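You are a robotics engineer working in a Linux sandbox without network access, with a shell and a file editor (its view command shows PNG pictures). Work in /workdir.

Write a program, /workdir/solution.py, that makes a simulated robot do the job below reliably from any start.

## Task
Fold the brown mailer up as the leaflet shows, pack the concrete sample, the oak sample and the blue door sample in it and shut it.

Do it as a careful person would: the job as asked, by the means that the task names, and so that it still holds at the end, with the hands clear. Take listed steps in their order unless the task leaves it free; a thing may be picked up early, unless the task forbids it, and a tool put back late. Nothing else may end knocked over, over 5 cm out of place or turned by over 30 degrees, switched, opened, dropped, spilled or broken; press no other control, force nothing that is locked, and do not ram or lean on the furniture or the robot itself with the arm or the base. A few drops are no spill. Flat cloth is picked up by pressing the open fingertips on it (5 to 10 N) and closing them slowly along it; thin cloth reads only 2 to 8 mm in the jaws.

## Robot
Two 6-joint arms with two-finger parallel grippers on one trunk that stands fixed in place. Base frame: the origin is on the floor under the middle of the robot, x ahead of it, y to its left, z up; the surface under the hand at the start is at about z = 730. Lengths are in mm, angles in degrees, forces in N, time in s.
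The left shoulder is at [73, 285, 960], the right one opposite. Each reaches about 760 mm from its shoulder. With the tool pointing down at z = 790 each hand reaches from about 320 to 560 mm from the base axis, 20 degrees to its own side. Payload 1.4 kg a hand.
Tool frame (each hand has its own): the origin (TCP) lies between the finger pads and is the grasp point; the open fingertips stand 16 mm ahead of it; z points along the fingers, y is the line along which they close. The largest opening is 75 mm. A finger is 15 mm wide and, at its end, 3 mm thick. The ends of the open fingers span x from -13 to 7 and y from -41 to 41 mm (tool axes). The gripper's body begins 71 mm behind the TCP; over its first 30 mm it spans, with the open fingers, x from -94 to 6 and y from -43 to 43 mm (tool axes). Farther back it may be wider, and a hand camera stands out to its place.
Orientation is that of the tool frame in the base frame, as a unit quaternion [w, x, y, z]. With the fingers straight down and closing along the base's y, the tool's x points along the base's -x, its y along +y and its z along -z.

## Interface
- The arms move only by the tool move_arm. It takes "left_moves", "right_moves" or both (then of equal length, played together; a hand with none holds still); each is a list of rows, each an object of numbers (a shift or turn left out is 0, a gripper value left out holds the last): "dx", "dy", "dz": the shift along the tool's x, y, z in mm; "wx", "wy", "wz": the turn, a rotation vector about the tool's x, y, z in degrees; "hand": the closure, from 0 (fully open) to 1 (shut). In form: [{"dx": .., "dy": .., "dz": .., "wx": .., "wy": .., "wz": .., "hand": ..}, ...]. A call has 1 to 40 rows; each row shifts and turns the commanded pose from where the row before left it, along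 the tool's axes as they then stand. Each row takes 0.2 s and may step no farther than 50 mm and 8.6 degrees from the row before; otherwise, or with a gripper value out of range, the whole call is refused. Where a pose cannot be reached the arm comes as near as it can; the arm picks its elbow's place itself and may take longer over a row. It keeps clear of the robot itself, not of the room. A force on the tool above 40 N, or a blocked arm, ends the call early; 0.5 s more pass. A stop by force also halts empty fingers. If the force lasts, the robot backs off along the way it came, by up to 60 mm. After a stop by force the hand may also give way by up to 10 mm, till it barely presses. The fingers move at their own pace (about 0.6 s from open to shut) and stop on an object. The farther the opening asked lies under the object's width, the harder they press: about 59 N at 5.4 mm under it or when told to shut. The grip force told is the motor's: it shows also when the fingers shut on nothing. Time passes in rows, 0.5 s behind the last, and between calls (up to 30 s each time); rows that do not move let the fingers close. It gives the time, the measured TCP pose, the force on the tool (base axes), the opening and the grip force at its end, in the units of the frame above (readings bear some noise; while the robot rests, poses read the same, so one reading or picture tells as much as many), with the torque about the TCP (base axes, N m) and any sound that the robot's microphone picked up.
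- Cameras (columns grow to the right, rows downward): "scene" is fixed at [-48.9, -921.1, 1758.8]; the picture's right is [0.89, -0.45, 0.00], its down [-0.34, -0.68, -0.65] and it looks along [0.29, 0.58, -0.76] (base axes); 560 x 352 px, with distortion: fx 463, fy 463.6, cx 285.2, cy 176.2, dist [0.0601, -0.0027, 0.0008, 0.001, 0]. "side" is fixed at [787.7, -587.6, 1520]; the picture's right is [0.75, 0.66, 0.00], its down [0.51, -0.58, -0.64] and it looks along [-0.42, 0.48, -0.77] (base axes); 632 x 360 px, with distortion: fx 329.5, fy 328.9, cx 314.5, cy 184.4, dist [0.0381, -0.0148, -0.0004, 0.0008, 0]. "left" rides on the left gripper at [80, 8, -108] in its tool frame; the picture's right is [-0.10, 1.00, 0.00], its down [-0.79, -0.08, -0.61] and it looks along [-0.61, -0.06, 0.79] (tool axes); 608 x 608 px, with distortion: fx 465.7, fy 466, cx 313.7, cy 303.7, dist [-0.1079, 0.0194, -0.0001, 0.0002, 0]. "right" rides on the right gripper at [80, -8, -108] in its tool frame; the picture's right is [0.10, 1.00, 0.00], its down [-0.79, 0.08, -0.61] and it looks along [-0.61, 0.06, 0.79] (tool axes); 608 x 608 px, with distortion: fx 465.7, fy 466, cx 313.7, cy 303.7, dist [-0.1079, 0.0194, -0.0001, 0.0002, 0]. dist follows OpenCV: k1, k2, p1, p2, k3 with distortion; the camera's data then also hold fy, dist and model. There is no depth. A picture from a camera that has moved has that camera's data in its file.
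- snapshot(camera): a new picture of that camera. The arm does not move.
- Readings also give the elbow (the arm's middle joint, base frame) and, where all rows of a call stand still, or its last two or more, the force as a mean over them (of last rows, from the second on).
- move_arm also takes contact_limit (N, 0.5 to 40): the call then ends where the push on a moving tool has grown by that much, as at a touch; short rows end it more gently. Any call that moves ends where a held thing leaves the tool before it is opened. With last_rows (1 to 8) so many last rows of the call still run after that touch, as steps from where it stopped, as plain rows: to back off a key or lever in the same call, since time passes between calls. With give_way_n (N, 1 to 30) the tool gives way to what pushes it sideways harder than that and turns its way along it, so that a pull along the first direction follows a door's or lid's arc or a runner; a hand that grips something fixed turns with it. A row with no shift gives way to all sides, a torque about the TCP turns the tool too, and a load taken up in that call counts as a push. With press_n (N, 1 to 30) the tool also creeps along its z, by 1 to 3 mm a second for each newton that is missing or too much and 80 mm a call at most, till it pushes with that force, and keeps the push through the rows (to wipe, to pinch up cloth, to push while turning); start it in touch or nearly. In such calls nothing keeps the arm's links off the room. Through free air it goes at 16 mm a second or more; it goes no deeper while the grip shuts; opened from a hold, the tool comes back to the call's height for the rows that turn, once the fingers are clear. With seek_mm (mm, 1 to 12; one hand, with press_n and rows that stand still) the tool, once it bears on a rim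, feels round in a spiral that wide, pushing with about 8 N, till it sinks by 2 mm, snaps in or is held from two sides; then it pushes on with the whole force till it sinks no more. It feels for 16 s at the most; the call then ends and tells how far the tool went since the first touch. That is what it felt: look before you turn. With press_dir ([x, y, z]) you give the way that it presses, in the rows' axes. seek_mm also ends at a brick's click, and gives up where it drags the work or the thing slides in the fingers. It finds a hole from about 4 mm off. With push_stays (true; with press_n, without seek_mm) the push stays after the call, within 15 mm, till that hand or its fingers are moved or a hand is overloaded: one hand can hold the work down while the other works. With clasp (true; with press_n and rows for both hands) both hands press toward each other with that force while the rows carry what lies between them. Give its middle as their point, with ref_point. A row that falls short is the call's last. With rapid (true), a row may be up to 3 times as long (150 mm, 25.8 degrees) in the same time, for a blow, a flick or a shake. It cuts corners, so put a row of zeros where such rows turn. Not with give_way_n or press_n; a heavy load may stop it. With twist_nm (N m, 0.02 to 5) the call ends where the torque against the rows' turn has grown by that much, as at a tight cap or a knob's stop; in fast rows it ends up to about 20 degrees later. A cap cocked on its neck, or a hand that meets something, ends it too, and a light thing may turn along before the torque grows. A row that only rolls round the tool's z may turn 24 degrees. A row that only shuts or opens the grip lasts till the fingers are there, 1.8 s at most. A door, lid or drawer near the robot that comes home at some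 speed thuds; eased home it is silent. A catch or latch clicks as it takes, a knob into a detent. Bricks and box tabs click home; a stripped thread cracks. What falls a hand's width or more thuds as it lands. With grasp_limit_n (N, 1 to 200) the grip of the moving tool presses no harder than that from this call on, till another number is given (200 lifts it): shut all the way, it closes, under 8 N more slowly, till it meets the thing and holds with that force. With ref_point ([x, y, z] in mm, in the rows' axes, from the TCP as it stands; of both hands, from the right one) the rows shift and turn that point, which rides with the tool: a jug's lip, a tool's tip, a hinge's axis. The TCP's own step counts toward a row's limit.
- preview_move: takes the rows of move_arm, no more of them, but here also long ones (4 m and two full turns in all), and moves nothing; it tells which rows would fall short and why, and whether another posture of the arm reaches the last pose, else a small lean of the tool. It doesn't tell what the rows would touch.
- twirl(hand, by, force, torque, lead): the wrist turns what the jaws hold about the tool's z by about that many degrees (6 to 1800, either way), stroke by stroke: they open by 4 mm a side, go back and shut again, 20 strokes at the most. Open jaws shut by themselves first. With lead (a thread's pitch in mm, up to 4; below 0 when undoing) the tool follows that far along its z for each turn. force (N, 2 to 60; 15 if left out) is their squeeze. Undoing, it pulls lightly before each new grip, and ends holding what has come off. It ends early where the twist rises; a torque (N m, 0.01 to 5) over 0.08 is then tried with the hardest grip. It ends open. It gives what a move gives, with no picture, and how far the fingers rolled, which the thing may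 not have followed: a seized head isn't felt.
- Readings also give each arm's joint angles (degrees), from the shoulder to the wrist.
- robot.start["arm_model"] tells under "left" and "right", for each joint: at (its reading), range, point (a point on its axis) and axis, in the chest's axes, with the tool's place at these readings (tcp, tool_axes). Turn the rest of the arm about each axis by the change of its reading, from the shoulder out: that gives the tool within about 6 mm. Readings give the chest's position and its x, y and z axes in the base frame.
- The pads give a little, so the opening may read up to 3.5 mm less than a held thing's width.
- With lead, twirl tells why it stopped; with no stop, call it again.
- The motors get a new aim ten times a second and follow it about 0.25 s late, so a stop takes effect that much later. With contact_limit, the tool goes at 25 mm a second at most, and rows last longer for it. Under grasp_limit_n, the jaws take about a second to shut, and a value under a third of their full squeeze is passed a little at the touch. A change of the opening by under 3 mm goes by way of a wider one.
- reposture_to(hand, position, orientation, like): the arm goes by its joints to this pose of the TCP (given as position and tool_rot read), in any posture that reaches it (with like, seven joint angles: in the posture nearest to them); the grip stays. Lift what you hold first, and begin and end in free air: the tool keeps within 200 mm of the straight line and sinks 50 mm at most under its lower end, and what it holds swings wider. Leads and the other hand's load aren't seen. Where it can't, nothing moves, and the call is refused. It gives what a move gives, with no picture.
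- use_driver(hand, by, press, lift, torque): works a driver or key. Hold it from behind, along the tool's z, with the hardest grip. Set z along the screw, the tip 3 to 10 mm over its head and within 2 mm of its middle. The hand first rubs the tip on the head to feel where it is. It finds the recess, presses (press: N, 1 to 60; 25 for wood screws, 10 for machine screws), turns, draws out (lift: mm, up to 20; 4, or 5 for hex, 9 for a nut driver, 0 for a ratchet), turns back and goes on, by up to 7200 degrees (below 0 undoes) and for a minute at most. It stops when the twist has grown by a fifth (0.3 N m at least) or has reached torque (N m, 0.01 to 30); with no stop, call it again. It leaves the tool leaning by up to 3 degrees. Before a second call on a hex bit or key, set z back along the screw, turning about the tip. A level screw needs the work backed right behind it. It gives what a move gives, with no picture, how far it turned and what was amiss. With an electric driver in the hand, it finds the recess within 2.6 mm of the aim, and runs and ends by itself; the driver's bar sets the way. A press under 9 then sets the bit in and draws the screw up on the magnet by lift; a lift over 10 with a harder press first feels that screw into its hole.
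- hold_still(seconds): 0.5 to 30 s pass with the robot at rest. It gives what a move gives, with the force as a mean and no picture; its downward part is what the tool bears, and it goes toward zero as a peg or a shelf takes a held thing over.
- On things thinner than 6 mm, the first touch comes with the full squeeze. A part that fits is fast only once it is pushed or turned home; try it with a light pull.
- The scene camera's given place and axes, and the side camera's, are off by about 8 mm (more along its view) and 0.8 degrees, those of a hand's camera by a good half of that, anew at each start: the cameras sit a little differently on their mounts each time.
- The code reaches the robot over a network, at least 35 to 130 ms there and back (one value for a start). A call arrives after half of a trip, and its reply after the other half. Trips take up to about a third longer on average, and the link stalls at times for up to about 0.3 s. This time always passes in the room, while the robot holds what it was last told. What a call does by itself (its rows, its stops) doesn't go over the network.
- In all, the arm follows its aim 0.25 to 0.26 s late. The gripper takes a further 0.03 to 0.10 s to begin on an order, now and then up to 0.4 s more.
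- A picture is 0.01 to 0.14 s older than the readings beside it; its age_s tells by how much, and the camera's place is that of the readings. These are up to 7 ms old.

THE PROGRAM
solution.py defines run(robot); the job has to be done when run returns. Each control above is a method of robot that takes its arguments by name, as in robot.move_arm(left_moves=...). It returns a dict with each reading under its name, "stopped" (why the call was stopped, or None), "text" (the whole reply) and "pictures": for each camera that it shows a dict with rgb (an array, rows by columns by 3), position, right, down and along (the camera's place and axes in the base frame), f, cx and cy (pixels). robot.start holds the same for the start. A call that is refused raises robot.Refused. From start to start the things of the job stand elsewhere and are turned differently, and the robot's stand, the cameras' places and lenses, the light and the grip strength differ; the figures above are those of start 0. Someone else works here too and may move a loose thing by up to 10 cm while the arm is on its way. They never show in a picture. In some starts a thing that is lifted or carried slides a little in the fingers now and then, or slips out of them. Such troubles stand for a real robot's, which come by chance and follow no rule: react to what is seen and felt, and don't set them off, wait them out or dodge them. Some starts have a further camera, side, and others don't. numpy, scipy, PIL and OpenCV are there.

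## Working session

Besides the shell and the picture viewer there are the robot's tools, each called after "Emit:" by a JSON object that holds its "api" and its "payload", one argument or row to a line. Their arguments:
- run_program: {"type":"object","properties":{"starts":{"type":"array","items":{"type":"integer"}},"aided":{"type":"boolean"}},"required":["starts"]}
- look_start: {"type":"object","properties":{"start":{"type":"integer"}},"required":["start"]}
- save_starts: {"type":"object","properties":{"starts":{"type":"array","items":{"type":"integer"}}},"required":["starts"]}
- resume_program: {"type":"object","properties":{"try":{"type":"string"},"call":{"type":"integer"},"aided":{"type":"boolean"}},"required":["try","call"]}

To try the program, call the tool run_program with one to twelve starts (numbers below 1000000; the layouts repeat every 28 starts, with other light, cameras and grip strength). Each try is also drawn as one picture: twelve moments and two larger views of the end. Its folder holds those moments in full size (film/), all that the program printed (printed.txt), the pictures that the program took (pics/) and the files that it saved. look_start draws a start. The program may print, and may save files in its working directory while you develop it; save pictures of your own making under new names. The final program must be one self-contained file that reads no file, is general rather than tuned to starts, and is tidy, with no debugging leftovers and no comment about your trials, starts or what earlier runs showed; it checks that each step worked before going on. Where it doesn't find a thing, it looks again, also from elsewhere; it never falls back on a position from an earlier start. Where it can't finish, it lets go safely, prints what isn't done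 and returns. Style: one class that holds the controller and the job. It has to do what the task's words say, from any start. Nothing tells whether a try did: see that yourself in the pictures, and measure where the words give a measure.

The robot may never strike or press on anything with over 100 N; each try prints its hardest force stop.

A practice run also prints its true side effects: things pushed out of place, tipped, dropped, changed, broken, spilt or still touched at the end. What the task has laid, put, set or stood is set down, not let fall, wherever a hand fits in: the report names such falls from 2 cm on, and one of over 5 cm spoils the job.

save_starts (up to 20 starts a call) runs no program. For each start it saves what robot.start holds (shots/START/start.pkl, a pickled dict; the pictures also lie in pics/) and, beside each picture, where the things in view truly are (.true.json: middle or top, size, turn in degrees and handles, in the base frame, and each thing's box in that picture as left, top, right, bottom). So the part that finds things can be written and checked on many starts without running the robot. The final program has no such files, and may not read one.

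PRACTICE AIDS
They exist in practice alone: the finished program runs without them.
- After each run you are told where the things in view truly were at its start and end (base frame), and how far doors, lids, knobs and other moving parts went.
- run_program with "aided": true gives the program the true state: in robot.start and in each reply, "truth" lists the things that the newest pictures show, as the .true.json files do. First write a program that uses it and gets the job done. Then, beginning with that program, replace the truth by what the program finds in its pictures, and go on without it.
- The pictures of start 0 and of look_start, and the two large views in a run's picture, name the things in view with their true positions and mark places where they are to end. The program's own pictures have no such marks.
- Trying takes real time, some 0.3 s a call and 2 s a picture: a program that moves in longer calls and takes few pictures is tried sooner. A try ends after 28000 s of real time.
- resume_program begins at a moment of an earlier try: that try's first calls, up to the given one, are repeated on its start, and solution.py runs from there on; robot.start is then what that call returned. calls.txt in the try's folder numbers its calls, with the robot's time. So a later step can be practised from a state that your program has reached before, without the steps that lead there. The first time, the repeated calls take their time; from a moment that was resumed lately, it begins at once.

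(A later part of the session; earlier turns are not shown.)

View /tmp/c.png

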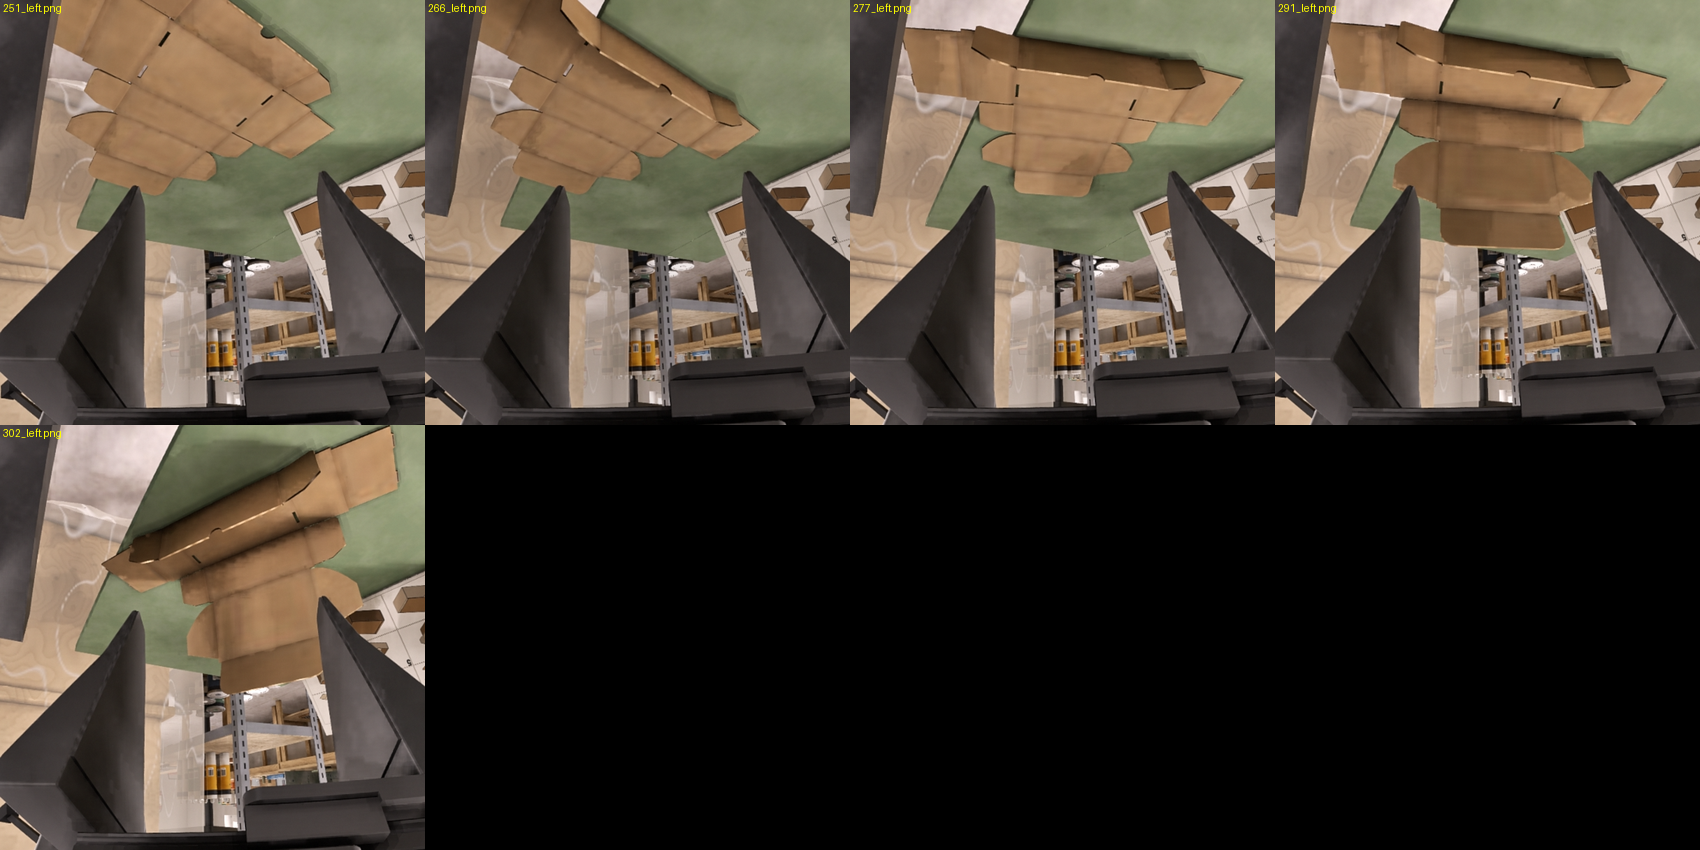

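```bash
cd /workdir/dev; wc -l *.py; cat build.py; cat plan.py
```

```text
    33 base.py
    12 build.py
     3 c.py
    10 c2.py
    16 cal1.py
    44 cal2.py
    55 cal3.py
   206 core.py
   355 ctl.py
   104 devx.py
    28 dry.py
    35 e1.py
    31 e2.py
     4 e3.py
    18 e4.py
    18 e5.py
    22 e6.py
    24 e7.py
    15 e8.py
    13 e9.py
    15 ev.py
    57 flat.py
   168 geo.py
   617 job.py
   557 job_v1.py
    12 k1.py
    17 k2.py
    40 kin.py
    20 lay.py
    12 lk.py
   120 model.py
    15 mont.py
     8 o1.py
     8 off.py
     9 p1.py
     6 p2.py
     9 p3.py
     6 p4.py
    86 plan.py
   277 see.py
    35 vis.py
    18 x.py
    31 x_drag.py
    18 x_front.py
  3207 total
import sys,base64,zlib,os,pickle,re,glob
os.chdir('/workdir/dev')
src=''.join(open(f).read() for f in ['core.py','model.py','see.py','plan.py','ctl.py','job.py'])
if sys.argv[1]=='final':
    src=''.join(l for l in src.splitlines(True) if not l.rstrip().endswith('# dev'))+'\n\ndef run(robot):\n    MailerJob(robot).work()\n'
else: src+=open('devx.py').read()+open(sys.argv[1]).read()
if len(sys.argv)>2:
    run=glob.glob('/workdir/runs/%s*'%sys.argv[2])[0]; raw=open(run+'/'+sys.argv[3]+'.pkl','rb').read()
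    src+='\nSTATE=%r\n'%base64.b64encode(zlib.compress(raw)).decode()
    t=pickle.loads(raw)['_t']; L=open(run+'/calls.txt').read().split('\n')
    print(run.split('/')[-1],t,[l[:60] for l in L if re.search(r'\b%s\b'%re.escape('%.1f'%t),l)])
compile(src,'s','exec'); open('/workdir/solution.py','w').write(src)


# ---- the plan. A lean is the fingers' tilt toward the box's x and y, and the bearing of the camera's side.
NO_PUSH = np.zeros(3)
SHUT, OPEN = 0.0, 75.0
OTHER = {"left": "right", "right": "left"}
SIGN = {"left": 1, "right": -1}
# Where the hands' cameras wait and watch the box, and where the left one looks for the samples.
LOOKOUTS = {"left": ((200, 230, 1145), (430, -90)), "right": ((200, -400, 1145), (430, -90))}
BENCH_VIEWS = (((215, 300, 1150), (510, 170)), ((260, 380, 1130), (340, 140)))
SEARCH_VIEWS = (((330, 330, 1100), (620, 250)), ((330, 80, 1080), (620, 20)), ((420, 260, 1090), (300, 30)))
# Where the box stands for each part of the work, and the circles that it sweeps meanwhile.
STATIONS = {"flat": (392, -90, -97), "back": (410, -65, -70), "right back ear": (440, -100, -29),
            "left back ear": (440, -100, 27), "sides": (430, -130, 0), "packing": (385, -40, 0)}
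SWEPT = (((440, -100), 275), ((385, -145), 286))
BLANK_MIDDLE = np.array([55.0, 0.0, 0.0])
PRESS_SPOTS = np.array([[x, y, CARD + 2] for x in range(-120, 311, 20) for y in range(-240, 241, 20)
                        if all(on_blank((x + dx, y + dy), 3) for dx in (-12, 12) for dy in (-12, 12))], float)
TIP_CORNERS = np.array([[x, s * y, z] for x, y, z in ((6.5, 2.5, 0), (-3, 2.5, 0), (-12, 3.5, -5)) for s in (1, -1)])
# Card springs back, so each crease is bent far past square and held there for some seconds.
DWELL = 5.0
# An ear's sweep: its angle, the angle that its wall gives way to, and the hand's lean for each ear.
EAR_SWEEP = ((0, 78), (25, 82), (55, 84), (75, 83), (95, 81), (125, 76), (143, 74), (156, 72.5))
EAR_LEANS = {
    "right back ear": [(-24, 40, 165), (0, 42, 150), (16, 40, 135), (24, 34, 120), (32, 32, 120), (40, 32, 120),
                       (45, 30, 120), (47, 29, 120)],
    "left back ear": [(-24, -48, 165), (0, -50, 180), (24, -56, 180), (44, -55, 180), (48, -42, 165), (42, -34, 140),
                      (40, -36, 124), (37, -34, 115)],
    "right front ear": [(24, 24, 105), (20, 20, 105), (14, 16, 105), (10, 16, 105), (8, 16, 105), (4, 16, 105),
                        (2, 16, 105), (0, 16, 105)],
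}
EAR_LEANS["left front ear"] = [(x, -y, 360 - camera) for x, y, camera in EAR_LEANS["right front ear"]]
# A side's roll: the angles of its outer wall, top and inner wall, how far up the inner wall the leading fingertip
# lies, its push and its x, the hand's lean along and across the box, and the y of the trailing fingertip.
ROLL_SWEEP = ((3, 8, 14, 56, 0, 0, 20, 48, 0), (25, 9, 18, 56, 0, 4, 30, 48, 0), (50, 9, 20, 48, 1, 8, 38, 48, 0),
              (72, 8, 18, 34, 2, 10, 42, 46, 0), (88, 8, 18, 26, 2, 12, 42, 44, 104),
              (90, 25, 22, 26, 4, 12, 42, 42, 110), (90, 52, 24, 30, 4, 12, 42, 38, 105),
              (90, 78, 26, 36, 4, 12, 40, 30, 101), (90, 88, 36, 42, 3, 12, 40, 20, 102),
              (90, 90, 55, 48, 1, 12, 40, 8, 104), (90, 90, 70, 52, 0, 12, 40, 0, 108))
# A wing's sweep: its angle, how far out the fingertips touch it, and the hand's lean along and across the box.
WING_SWEEP = ((0, 47, 6, -42), (25, 48, 6, -40), (50, 49, 6, -34), (75, 48, 10, -28), (100, 46, 16, -26),
              (125, 46, 26, -26), (150, 46, 40, -26), (174, 46, 48, -30))
# The lid's sweep: the angles of the lid and the tuck flap, how far down the flap the leading fingertip lies, the
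# hand's lean, how far the trailing finger stays off the lid, and the push.
LID_SWEEP = ((20, 68, 42, 24, 18, 2), (33, 90, 40, 22, 12, 4), (44, 109, 38, 22, 6, 6), (53, 114, 36, 22, 1, 7),
             (64, 113, 32, 16, -1, 7), (73, 107, 25, 10, -2, 6), (79, 99, 18, 7, -2, 5))
# The lean of the fingers along a sample as it goes into the box, and where across the box each sample is set down.
PACKING_LEAN = 28
SLOTS = {"concrete": -36, "oak": 36, "blue": 0}


def raised(pose, by):
    return pose[0] + by * EZ, pose[1], NO_PUSH


def backed(pose, by):
    return pose[0] - by * pose[1][:, 2], pose[1], NO_PUSH


def panel_point(panel, point, folds):
    turn, shift = panel_frames(folds)[panel]
    return turn @ point + shift


def face_point(panel, xy, folds, lean, gap=0.0):
    """Where the shut fingertips stand when they touch a panel's outer face at a place."""
    turn, shift = panel_frames(folds)[panel]
    normal = turn[:, 2]
    return turn @ [*xy, 0] + shift - normal * ((TIP_CORNERS @ leaning(*lean).T @ normal).max() + gap)


def grasp_pose(place, style, z=TABLE):
    """The pose of the fingertips round a sample, for a style: the end they come from, their lean and their tilt."""
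    end, lean, tilt = style
    turn = rot(EZ, place[2] + end)
    return np.array([*place[:2], z + 6]) + turn @ [3, 0, 0], turn @ rot(EX, tilt) @ leaning(lean, 0, 180), NO_PUSH


def room_to_work(place):
    """How far a sample stays from where the blank will pass."""
    corners = sample_corners(place)[:4, :2]
    return min(np.linalg.norm(corners - centre, axis=1).min() - radius for centre, radius in SWEPT)


def footprint(place, grown):
    return paint(MAP.shape[:2], [cells(sample_corners(place, grown)[:4])]) > 0
```

```bash
cd /workdir/dev; cat core.py
```

```text
import re
from contextlib import suppress

import cv2
import numpy as np
from scipy.ndimage import map_coordinates
from scipy.spatial.distance import cdist
from scipy.spatial.transform import Rotation

HANDS = ("left", "right")
JOINTS = [0, 1, 3, 4, 5, 6]
TABLE = 730.0
CARD = 3.0
TIP = np.array([0.0, 0.0, 16.0])
CAMERA = np.array([80.0, 0.0, -108.0])
EX, EY, EZ = np.eye(3)


def unit(v):
    v = np.asarray(v, float)
    return v / np.linalg.norm(v)


def rot(axis, degrees):
    x, y, z = axis
    k = np.array([[0, -z, y], [z, 0, -x], [-y, x, 0]])
    a = np.radians(degrees)
    return np.eye(3) + np.sin(a) * k + (1 - np.cos(a)) * (k @ k)


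def from_rotvec(v):
    angle = np.linalg.norm(v)
    return rot(np.asarray(v) / angle, angle) if angle > 1e-12 else np.eye(3)


def to_rotvec(m):
    v = np.array([m[2, 1] - m[1, 2], m[0, 2] - m[2, 0], m[1, 0] - m[0, 1]]) / 2
    s, c = np.linalg.norm(v), (np.trace(m) - 1) / 2
    if c < -0.9:
        return np.degrees(Rotation.from_matrix(m).as_rotvec())
    return np.degrees(v * (np.arctan2(s, c) / s if s > 1e-12 else 1.0))


def from_quat(q):
    return Rotation.from_quat([q[1], q[2], q[3], q[0]]).as_matrix()


def nearest_rotation(m):
    u, _, v = np.linalg.svd(m)
    return u @ v


def tool_axes(z, x):
    """The tool orientation whose fingers point along z, with the camera's side toward x."""
    z = unit(z)
    x = unit(np.asarray(x, float) - z * np.dot(x, z))
    return np.column_stack([x, np.cross(z, x), z])


def leaning(toward_x, toward_y, camera):
    """Fingers down, their ends leaning by these angles, with the camera's side at this bearing."""
    z = unit([np.tan(np.radians(toward_x)), np.tan(np.radians(toward_y)), -1])
    side = rot(EZ, camera) @ EX
    return tool_axes(z, side - (z - EZ) * (z @ side) / (1 - z[2]))


def wrap(degrees):
    return (degrees + 180) % 360 - 180


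def cross(a, b):
    return np.stack([a[..., 1] * b[..., 2] - a[..., 2] * b[..., 1],
                     a[..., 2] * b[..., 0] - a[..., 0] * b[..., 2],
                     a[..., 0] * b[..., 1] - a[..., 1] * b[..., 0]], -1)


# Errors of an arm: joint zeros (6), camera turn and shift (3, 3), base turn and shift (3, 3),
# joint give per N m of weight (6).
ERROR_MEAN = np.r_[np.zeros(18), 0, 0.035, 0.015, 0.3, 0.45, 0.1]
ERROR_SPREAD = np.r_[0.6, 0.8, 0.7, 2.0, 2.0, 3.0, [0.4] * 3, [3.5] * 3, 0.5, 1.0, 0.1, [15.0] * 3,
                     0.001, 0.015, 0.02, 0.15, 0.25, 0.1]
PLAY = np.array([0, 0, 0, 0.11, 0.1, 0.05])
SOFTNESS = 1 / np.array([5.0, 5.3, 6.0, 0.32, 0.23, 0.19])
LINK_KG = np.array([1.3, 0.9, 0.45, 0.4, 0.65])


def make_arm(model, chest):
    axes = np.array(model["axis"])[JOINTS]
    return dict(at=np.array(model["at"])[JOINTS], range=np.array(model["range"])[JOINTS],
                point=np.array(model["point"])[JOINTS] + chest,
                axis=axes / np.linalg.norm(axes, axis=1)[:, None],
                tcp=np.array(model["tcp"]) + chest,
                tool=nearest_rotation(np.array(model["tool_axes"]).T), error=ERROR_MEAN.copy())


def forward(arm, q):
    """TCP, tool axes, joint points and joint axes as the motors would read them."""
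    turn, shift = np.eye(3), np.zeros(3)
    points, axes = np.empty((6, 3)), np.empty((6, 3))
    for k in range(6):
        points[k], axes[k] = turn @ arm["point"][k] + shift, turn @ arm["axis"][k]
        turn = turn @ rot(arm["axis"][k], q[k] - arm["at"][k])
        shift = points[k] - turn @ arm["point"][k]
    return turn @ arm["tcp"] + shift, turn @ arm["tool"], points, axes


def weight_torque(tcp, tool, points, axes):
    centres = np.vstack([(points[1:4] + points[2:5]) / 2, points[5], tcp + tool @ [-40, 0, -95]])
    torque = np.zeros(6)
    for k, (kg, centre) in enumerate(zip(LINK_KG, centres)):
        arm, axis = centre - points[:k + 2], axes[:k + 2]
        torque[:k + 2] -= 9.81e-3 * kg * (axis[:, 0] * arm[:, 1] - axis[:, 1] * arm[:, 0])
    return torque


def true_forward(arm, q, error=None):
    """As forward, but where the arm really is."""
    e = arm["error"] if error is None else error
    torque = weight_torque(*forward(arm, q))
    tcp, tool, points, axes = forward(arm, q + e[:6] + e[18:24] * torque + PLAY * np.tanh(torque / 0.03))
    turn = from_rotvec(e[12:15])
    shift = arm["point"][0] + e[15:18] - turn @ arm["point"][0]
    return turn @ tcp + shift, turn @ tool, points @ turn.T + shift, axes @ turn.T


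# Balls that cover a hand: their middles in the tool's axes, from the shut fingertips, and their radii.
HAND_BALLS = np.array([[1, 0, -6, 6], [-7, 0, -22, 14], [-17, 0, -45, 23], [-55, 0, -70, 25],
                       [-18, 22, -93, 28], [-18, -22, -93, 28], [-70, 22, -93, 28], [-70, -22, -93, 28],
                       [-44, 0, -135, 33], [-44, 0, -182, 38], [15, 0, -132, 14], [45, 0, -132, 14],
                       [86, 0, -131, 26]], float)


def arm_balls(arm, q):
    """Balls (x, y, z, radius) that cover the hand, the forearm and the upper arm."""
    tcp, tool, points, _ = true_forward(arm, q)
    steps = np.linspace(0, 1, 5)[:, None]
    fore = np.vstack([points[2] + (points[3] - points[2]) * steps, points[4]])
    upper = np.vstack([points[0], points[1] + (points[2] - points[1]) * steps[:4]])
    return (np.c_[(HAND_BALLS[:, :3] + TIP) @ tool.T + tcp, HAND_BALLS[:, 3]],
            np.c_[fore, np.full(len(fore), 42)], np.c_[upper, np.full(len(upper), 42)])


def gaps(balls, others):
    """How far each ball stays from the nearest of the others."""
    return (cdist(balls[:, :3], others[:, :3]) - others[:, 3]).min(1) - balls[:, 3]


def own_gaps(fingers, fore, upper):
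    """How far a hand stays from its upper arm, and the hand and forearm from the plate that the arms stand on."""
    x, _, z, radius = np.vstack([fingers, fore]).T
    return np.r_[gaps(fingers, upper), np.hypot(np.maximum(x - 163, 0), np.maximum(np.abs(z - 835) - 32, 0)) - radius]


def inverse(arm, tcp, tool, seed, model=true_forward, steps=40):
    """Joint readings that bring the tool to a pose, and what is left over in mm."""
    q = np.array(seed, float)
    low, high = arm["range"][:, 0] + 1.5, arm["range"][:, 1] - 1.5
    for _ in range(steps):
        at, axes_now, points, axes = model(arm, q)
        miss = np.r_[tcp - at, 120 * np.radians(to_rotvec(tool @ axes_now.T))]
        if np.linalg.norm(miss) < 0.05:
            break
        jac = np.vstack([cross(axes, at - points).T, 120 * axes.T])
        pull = jac.T @ miss
        jac[:, ((q <= low) & (pull < 0)) | ((q >= high) & (pull > 0))] = 0
        step = np.degrees(np.linalg.solve(jac.T @ jac + 30 * np.eye(6), jac.T @ miss))
        if np.abs(step).max() < 0.002:
            break
        q = np.clip(q + step * min(1, 25 / np.abs(step).max()), low, high)
    return q, np.linalg.norm(miss)


def make_camera(picture):
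    return dict(rgb=picture.get("rgb"), at=np.array(picture["position"], float),
                axes=nearest_rotation(np.column_stack([picture["right"], picture["down"], picture["along"]])),
                f=np.array([picture["f"], picture.get("fy", picture["f"])]),
                c=np.array([picture["cx"], picture["cy"]]),
                dist=np.array(picture.get("dist", np.zeros(5)), float))


def project(cam, points):
    local = (np.asarray(points, float) - cam["at"]) @ cam["axes"]
    depth = np.maximum(local[..., 2], 0.25 * np.hypot(local[..., 0], local[..., 1]) + 1e-3)
    x, y = local[..., 0] / depth, local[..., 1] / depth
    k1, k2, p1, p2, k3 = cam["dist"]
    r2 = np.minimum(x * x + y * y, 1.8)
    gain = 1 + r2 * (k1 + r2 * (k2 + r2 * k3))
    return np.stack([x * gain + 2 * p1 * x * y + p2 * (r2 + 2 * x * x),
                     y * gain + p1 * (r2 + 2 * y * y) + 2 * p2 * x * y], -1) * cam["f"] + cam["c"]


def rays(cam, pixels):
    k = np.array([[cam["f"][0], 0, cam["c"][0]], [0, cam["f"][1], cam["c"][1]], [0, 0, 1]])
    flat = cv2.undistortPoints(np.asarray(pixels, float).reshape(-1, 1, 2), k, cam["dist"]).reshape(-1, 2)
    return np.c_[flat, np.ones(len(flat))] @ cam["axes"].T


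def on_level(cam, pixels, z):
    ray = rays(cam, pixels)
    return cam["at"] + ray * ((z - cam["at"][2]) / ray[:, 2])[:, None]


def moved(cam, x, about=None):
    turn = from_rotvec(x[:3])
    about = cam["at"] if about is None else about
    return dict(cam, axes=turn @ cam["axes"], at=about + turn @ (cam["at"] - about) + x[3:6])
```

```bash
cd /workdir/dev; cat ctl.py
```

```text
class Setback(Exception):
    """A move or a step did not go as planned."""


class MailerJob:
    """Poses are the fingertips' place and the tool's axes, with the force to push with. Boxes are x, y, heading."""

    def __init__(self, robot):
        self.robot = robot
        self.now = dict(robot.start)
        chest = np.array(robot.start["chest position"])
        self.arms = {h: make_arm(robot.start["arm_model"][h], chest) for h in HANDS}
        self.command = {h: self.read_pose(h) for h in HANDS}
        self.aim = {h: self.joints(h) for h in HANDS}
        self.strain = {h: np.zeros(6) for h in HANDS}
        self.push = {h: NO_PUSH for h in HANDS}
        self.opening = {h: OPEN for h in HANDS}
        self.lookouts = {h: self.gaze(h, *LOOKOUTS[h], rolls=(0,)) for h in HANDS}
        self.sights, self.blank_poses = [], []
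        self.box = np.zeros(3)
        self.folds = self.former = {name: 0.0 for name in PANELS if name != "floor"}
        self.backdrop = {h: 0 for h in HANDS}
        self.samples, self.packed = {}, []
        self.free = np.zeros(MAP.shape[:2])

    # ---- readings
    def joints(self, hand):
        return np.array(self.now[hand + "_joint angles"])[JOINTS]

    def read_pose(self, hand):
        return np.array(self.now[hand + "_position"], float), from_quat(self.now[hand + "_tool_rot"])

    def tip_at(self, hand, q):
        tcp, tool = true_forward(self.arms[hand], q)[:2]
        return tcp + tool @ TIP, tool, NO_PUSH

    def tip_pose(self, hand):
        return self.tip_at(hand, self.aim[hand] - self.strain[hand])

    def picture(self, camera):
        reply = self.robot.snapshot(camera=camera)
        self.now.update(reply)
        return read_colours(make_camera(reply["pictures"][camera]))

    def true_camera(self, hand, q, cam, error):
        read, read_axes = forward(self.arms[hand], q)[:2]
        true, true_axes = true_forward(self.arms[hand], q, error)[:2]
        return dict(cam, at=true + true_axes @ (read_axes.T @ (cam["at"] - read) + error[9:12]),
                    axes=true_axes @ from_rotvec(error[6:9]) @ read_axes.T @ cam["axes"])

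    def view(self, hand):
        cam = self.picture(hand)
        return self.true_camera(hand, self.joints(hand), cam, self.arms[hand]["error"])

    # ---- motion
    def play(self, paths, openings=None, carrying=False, **options):
        """Send one row for each joint posture in the paths."""
        count, first = max(len(path) for path in paths.values()), 0
        while first < count:
            rows = {hand: [] for hand in paths}
            for i in range(first, min(first + 40, count)):
                for hand, path in paths.items():
                    self.aim[hand] = path[min(i, len(path) - 1)]
                    tcp, tool = forward(self.arms[hand], self.aim[hand])[:2]
                    last, last_tool = self.command[hand]
                    step = np.r_[last_tool.T @ (tcp - last), to_rotvec(last_tool.T @ tool)]
                    rows[hand].append(dict(zip(("dx", "dy", "dz", "wx", "wy", "wz"), map(float, step))))
                    self.command[hand] = tcp, tool
                    if openings is not None:
                        self.opening[hand] = float(np.take(openings, i, mode="clip"))
                        rows[hand][-1]["hand"] = 1 - self.opening[hand] / OPEN
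            try:
                self.now.update(self.robot.move_arm(**{h + "_moves": r for h, r in rows.items()}, **options))
                stop = self.now["stopped"] or "a pose was out of reach" * ("out of reach" in self.now["text"])
            except self.robot.Refused as refusal:
                stop = str(refusal)
            row = re.search(r"row (\d+)", stop)
            if "left the tool" in stop and row and not carrying:
                first += max(int(row.group(1)), 1)
                for hand, path in paths.items():
                    self.synchronise(hand, path[min(first, len(path)) - 1])
            elif stop:
                for hand in paths:
                    self.strain[hand], self.push[hand] = np.zeros(6), NO_PUSH
                    self.synchronise(hand, self.joints(hand))
                raise Setback(stop)
            else:
                first += 40

    def synchronise(self, hand, q):
        """Make the commanded pose known exactly, by a move to a posture or to a pose a little higher."""
        arm = self.arms[hand]
        here, tool = forward(arm, q)[:2]
        self.aim[hand], self.command[hand] = q, (here, tool)
        turn = np.roll(Rotation.from_matrix(tool).as_quat(), 1).tolist()
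        for tcp in (here, here + [0, 0, 8], here + [12, 0, 12], here - 25 * tool[:, 2]):
            like = inverse(arm, tcp, tool, q, forward)[0]
            try:
                self.now.update(self.robot.reposture_to(hand=hand, position=tcp.tolist(), orientation=turn,
                                                        like=np.insert(like, 2, 0).tolist()))
            except self.robot.Refused:
                continue
            self.aim[hand], self.command[hand] = like, (tcp, tool)
            return

    def wait(self, seconds):
        self.now.update(self.robot.hold_still(seconds=seconds))

    def solve(self, hand, pose, seed=None):
        arm = self.arms[hand]
        return inverse(arm, pose[0] - pose[1] @ TIP, pose[1], arm["at"] if seed is None else seed)

    def ease(self, hand, pose):
        """How far a pose stays from the joints' limits and from the robot itself, in degrees or mm."""
        arm = self.arms[hand]
        q, miss = self.solve(hand, pose)
        return min(np.abs(arm["range"] - q[:, None]).min(), q[2] - 25, own_gaps(*arm_balls(arm, q)).min()) - miss

    def joint_path(self, hand, start, goal, step=40.0, turn=7.5):
        poses = [forward(self.arms[hand], q)[:2] for q in np.linspace(start, goal, 9)]
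        need = max(max(np.linalg.norm(a[0] - b[0]) / step, np.linalg.norm(to_rotvec(a[1].T @ b[1])) / turn)
                   for a, b in zip(poses, poses[1:]))
        return list(np.linspace(start, goal, int(8 * need) + 2)[1:])

    def tip_path(self, hand, way, step=30.0):
        """Joint postures that carry the fingertips straight through poses. The soft joints are strained to push."""
        arm, q = self.arms[hand], self.aim[hand]
        rest, path = q - self.strain[hand], []
        for (tip, tool, push), (next_tip, next_tool, next_push) in zip([(*self.tip_pose(hand)[:2], self.push[hand]), *way], way):
            spin = to_rotvec(tool.T @ next_tool)
            count = int(max(np.linalg.norm(next_tip - tip) / step, np.linalg.norm(spin) / 7,
                            np.linalg.norm(next_push - push) / 4) * 0.999) + 1
            for u in np.arange(1, count + 1) / count:
                place = tip + (next_tip - tip) * u
                rest, miss = self.solve(hand, (place, tool @ from_rotvec(spin * u)), rest)
                if miss > 3: self.log("MISS", hand, np.round(place), round(miss, 1), np.round(rest))  # dev
                points, axes = true_forward(arm, rest)[2:]
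                torque = cross(axes, place - points) @ (push + (next_push - push) * u) / 1000
                self.strain[hand] = torque * (SOFTNESS + arm["error"][18:24])
                path += self.joint_path(hand, q, rest + self.strain[hand], 48.0, 8.3)
                q = path[-1]
        self.aim[hand], self.push[hand] = q, way[-1][2]
        return path

    def stroke(self, hand, way, opening=None, step=12.0, **options):
        self.play({hand: self.tip_path(hand, way, step)}, opening, **options)

    def glide(self, hand, knots, step=9.0):
        """Pass through poses while the jaws go to the openings given with them, by steps of more than 3 mm."""
        path, openings = [], [self.opening[hand]]
        for pose, opening in knots:
            part = self.tip_path(hand, [pose], step)
            stages = np.clip(int(abs(opening - openings[-1]) / 3.3), 1, len(part))
            share = np.ceil(np.arange(1, len(part) + 1) * stages / len(part)) / stages
            openings += list(np.clip(openings[-1] + (opening - openings[-1]) * share, SHUT, OPEN))
            path += part
        self.play({hand: path}, openings[1:])

    def route(self, hand, goal):
        """Joint postures that lead to a posture, clear of the card, the robot and what stands round the work."""
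        arm, start, other = self.arms[hand], self.aim[hand], OTHER[hand]
        card = np.vstack([placed(COVER, self.box, folds) for folds in (self.folds, self.former)])
        things = np.vstack([np.c_[card, np.zeros(len(card))][card[:, 2] > TABLE + 6],
                            np.vstack(arm_balls(self.arms[other], self.aim[other] - self.strain[other])) + [0, 0, 0, 45]])
        low, high = arm["range"][:, 0] + [5, 5, 32, 5, 10, 5], arm["range"][:, 1] - [5, 5, 10, 5, 10, 5]

        def room(q):
            fingers, fore, upper = arm_balls(arm, q)
            x, y, z, radius = np.vstack([fingers, fore]).T
            return np.r_[gaps(np.c_[x, y, z, radius], things), own_gaps(fingers, fore, upper), z - radius - TABLE - 18,
                         np.maximum(z - 960, np.minimum(250 - y, 640 - x)) - radius]

        def judge(vias):
            knots, crowding, length = [start, *vias, goal], 0.0, 0.0
            for a, b in zip(knots, knots[1:]):
                span = np.abs((b - a) * [1.5, 1.5, 1.3, 1, 0.7, 0.4]).max()
                length += np.linalg.norm(b - a)
                for q in np.linspace(b, a, int(span / 5) + 1, endpoint=False):
                    crowding += np.maximum(wanted - room(q), 0).max() ** 2
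            return crowding + 0.1 * length, crowding, vias

        def higher(q, by):
            tcp, tool = true_forward(arm, q)[:2]
            return np.clip(inverse(arm, tcp + by * EZ, tool, q, steps=8)[0], low, high)

        wanted = np.minimum(np.minimum(room(start), room(goal)) - 2, 20)
        cost, crowding, vias = judge([])
        if crowding > 15:
            cost, crowding, vias = min((judge([higher(start, a), higher(goal, b)])
                                        for a, b in ((60, 60), (160, 60), (60, 160), (200, 200))), key=lambda v: v[0])
        chance = np.random.default_rng(0)
        for _ in range(250):
            if crowding <= 15:
                break
            shake = chance.normal(0, chance.choice([3, 8, 20]), (2, 6)) * (chance.random((2, 1)) < 0.7)
            trial = judge(list(np.clip(vias + shake, low, high)))
            if trial[0] < cost:
                cost, crowding, vias = trial
        if crowding > 15: self.log("CROWDED", hand, round(crowding))  # dev
        knots = [start, *vias, goal]
        return [q for a, b in zip(knots, knots[1:]) for q in self.joint_path(hand, a, b)]

    def fly(self, hand, pose, opening):
        goal, miss = self.solve(hand, pose)
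        if miss > 3: self.log("MISS fly", hand, np.round(pose[0]), round(miss, 1), np.round(goal))  # dev
        self.play({hand: self.route(hand, goal)}, opening)

    def watch_from(self, hand, q):
        """Go to a posture, and open the jaws at the end so that the camera sees between them."""
        if np.abs(self.aim[hand] - q).max() > 0.5:
            path = self.route(hand, q) + [q]
            self.play({hand: path}, [self.opening[hand]] * (len(path) - 4) + [OPEN])

    def park(self, hands=HANDS):
        for hand in sorted(hands, key=lambda hand: -self.tip_pose(hand)[0][2]):
            self.watch_from(hand, self.lookouts[hand])

    def lift_off(self, hands, by=70.0):
        self.play({h: self.tip_path(h, [backed(self.tip_pose(h), back) for back in (0, 8, by)]) for h in hands})

    def let_go(self, hand, opening=30.0):
        self.stroke(hand, [self.tip_pose(hand)])
        self.stroke(hand, [self.tip_pose(hand)], opening, grasp_limit_n=200)
        self.lift_off([hand], 95)

    def gaze(self, hand, eye, target, rolls=(0, 45, -45, 90, -90, 135, -135)):
        """A posture that puts a hand's camera at a place and lets it see a place on the table."""
        sight = unit(np.r_[target, TABLE] - eye)
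        tools = [tool_axes(sight, EZ) @ rot(EZ, 180 + roll) @ rot(EY, 22) for roll in rolls]
        poses = [(eye + tool @ (TIP - CAMERA), tool) for tool in tools]
        return self.solve(hand, max(poses, key=lambda pose: min(self.ease(hand, pose), 15)))[0]

    # ---- calibration
    def sight(self, hand):
        """Note where a hand's camera stands to the flat blank, and fit the arms' errors anew."""
        cam = self.picture(hand)
        q, before = self.joints(hand), [self.arms[h]["error"] for h in HANDS]
        seen, information, agree = place_camera(self.true_camera(hand, q, cam, self.arms[hand]["error"]),
                                                self.blank_poses[-1], (5.0, 40.0))
        self.log("sight", hand, agree)  # dev
        if agree < 60:
            return
        turn, shift = box_frame(self.blank_poses[-1])
        both = np.kron(np.eye(2), turn)
        points, axes = forward(self.arms[hand], q)[2:]
        jitter = 0.06 * np.vstack([axes.T, np.radians(cross(axes, cam["at"] - points)).T])
        noise = 0.8 * np.linalg.inv(information + 1e-4 * np.eye(6)) + jitter @ jitter.T
        self.sights.append(dict(hand=hand, q=q, cam=dict(at=cam["at"], axes=cam["axes"]), pose=len(self.blank_poses) - 1,
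                                at=turn.T @ (seen["at"] - shift), axes=turn.T @ seen["axes"],
                                whiten=np.linalg.inv(np.linalg.cholesky(both.T @ noise @ both))))
        self.calibrate()

    def sight_miss(self, sight, x):
        cam = self.true_camera(sight["hand"], sight["q"], sight["cam"], x[:24])
        turn, shift = box_frame(x[24:])
        return sight["whiten"] @ np.r_[to_rotvec(turn.T @ cam["axes"] @ sight["axes"].T),
                                       turn.T @ (cam["at"] - shift) - sight["at"]]

    def calibrate(self):
        """Fit both arms' errors and the blank's poses to all sights so far."""
        x = np.r_[self.arms["left"]["error"], self.arms["right"]["error"], np.ravel(self.blank_poses)]
        mean = np.r_[ERROR_MEAN, ERROR_MEAN, np.ravel(self.blank_poses)]
        weight = 1 / np.r_[ERROR_SPREAD, ERROR_SPREAD, np.tile([50, 50, 20], len(self.blank_poses))] ** 2
        for trusted in (np.inf, 6.0, 6.0):
            terms = [(np.arange(24) + 24 * i, lambda e, arm=self.arms[h]: (true_forward(arm, arm["at"], e)[0] - arm["tcp"]) / 4)
                     for i, h in enumerate(HANDS)]
            terms += [(np.r_[np.arange(24) + 24 * HANDS.index(s["hand"]), 48 + 3 * s["pose"] + np.arange(3)],
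                       lambda y, s=s: self.sight_miss(s, y)) for s in self.sights]
            normal, pull, misses = np.diag(weight), weight * (x - mean), []
            for used, miss in terms:
                error, jac = jacobian(miss, x[used])
                misses.append(np.linalg.norm(error) + 1e-9)
                trust = min(1.0, trusted / misses[-1]) ** 2
                normal[np.ix_(used, used)] += trust * jac.T @ jac
                pull[used] += trust * jac.T @ error
            x = x - np.linalg.solve(normal, pull)
        self.arms["left"]["error"], self.arms["right"]["error"] = x[:24], x[24:48]
        self.blank_poses = list(x[48:].reshape(-1, 3))
        self.box = self.blank_poses[-1]
        self.misses = misses  # dev

    def sight_posture(self, hand, roll, chance):
        """A posture like those of the work, from which the camera sees much of the blank's rim."""
        turn, shift = box_frame(self.box)
        for _ in range(400):
            tip = chance.uniform((280, -330, 785), (520, 60, 885))
            out = tip - self.arms[hand]["point"][0]
            tool = (rot(EZ, np.degrees(np.arctan2(out[1], out[0]))) @ rot(EY, chance.uniform(-45, 10))
                    @ rot(EX, chance.uniform(-30, 30)) @ leaning(0, 0, 180 + roll))
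            x, y, z = ((RIM @ turn.T + shift - tip) @ tool + TIP - CAMERA).T
            shown = (-x > 0.12 * z) & (-x < 1.2 * z) & (np.abs(y) < 0.5 * np.hypot(x, z))
            if shown.sum() > 130 and self.ease(hand, (tip, tool)) > 8:
                return self.solve(hand, (tip, tool))[0]
        return self.lookouts[hand]

    def take_sights(self, rolls):
        """Sight the blank from many postures. If it has moved meanwhile, do so again."""
        chance = np.random.default_rng(len(self.sights))
        for _ in range(3):
            kept = len(self.sights), len(self.blank_poses), [self.arms[h]["error"] for h in HANDS]
            self.blank_poses.append(self.box)
            for hand in HANDS:
                self.sight(hand)
            for hand in HANDS:
                for roll in rolls:
                    self.watch_from(hand, self.sight_posture(hand, roll, chance))
                    self.sight(hand)
                self.park([hand])
            self.blank_poses.append(self.box)
            for hand in HANDS:
                self.sight(hand)
            counts = [sum(s["hand"] == h for s in self.sights[kept[0]:]) for h in HANDS]
            self.log("sights", counts, np.array(self.misses), *self.blank_poses)  # dev
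            if np.linalg.norm(self.blank_poses[-1] - self.blank_poses[-2]) < 6 and min(counts) >= len(rolls):
                return
            del self.sights[kept[0]:], self.blank_poses[kept[1]:]
            self.arms["left"]["error"], self.arms["right"]["error"] = kept[2]
            self.find_blank()
        raise Setback("the hands' cameras could not be placed on the blank")

    # ---- looking
    def find_blank(self):
        bias = -9.0 * (np.linalg.norm(MAP - (400, -150), axis=2) > 400)
        for extra in (None, *SEARCH_VIEWS):
            if extra:
                self.watch_from("left", self.gaze("left", *extra))
            cams = [self.view("left"), self.view("right"), self.picture("scene")]
            self.park()
            self.box, shows = max((search_blank([cam], np.arange(-180, 180, 5), bias) for cam in cams), key=lambda f: f[1])
            self.log("blank", self.box, round(shows, 2))  # dev
            if shows > 0.8:
                return
        raise Setback("the flat mailer is not in sight")

    def note_backdrop(self):
        """Note what else looks like card from the lookouts."""
        for hand in HANDS:
            cam = self.view(hand)
            beside = 1 - grow(box_mask(cam, placed(OUTLINES, self.box, self.folds)), 14)
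            self.backdrop[hand] = grow((cam["card"] > 0.4) * beside, 5)

    def look(self, hoped=None):
        """Go to the lookouts and fit the box to the pictures. Creases that were just worked start from hoped angles."""
        hoped = hoped or {}
        self.former, self.folds = self.folds, {**self.folds, **hoped}
        self.park()
        cams = [self.view(hand) for hand in HANDS]
        cams = [dict(cam, card=cam["card"] * (1 - self.backdrop[hand]), doubt=0.15) for hand, cam in zip(HANDS, cams)]
        self.keep(cams, hoped)  # dev
        pose, folds = rough_box(cams, self.box, self.folds, {name: self.former[name] for name in hoped})
        self.box, self.folds, agree = fine_box(cams, pose, folds, hoped)
        self.former = self.folds
        self.compare(agree, hoped)  # dev
```

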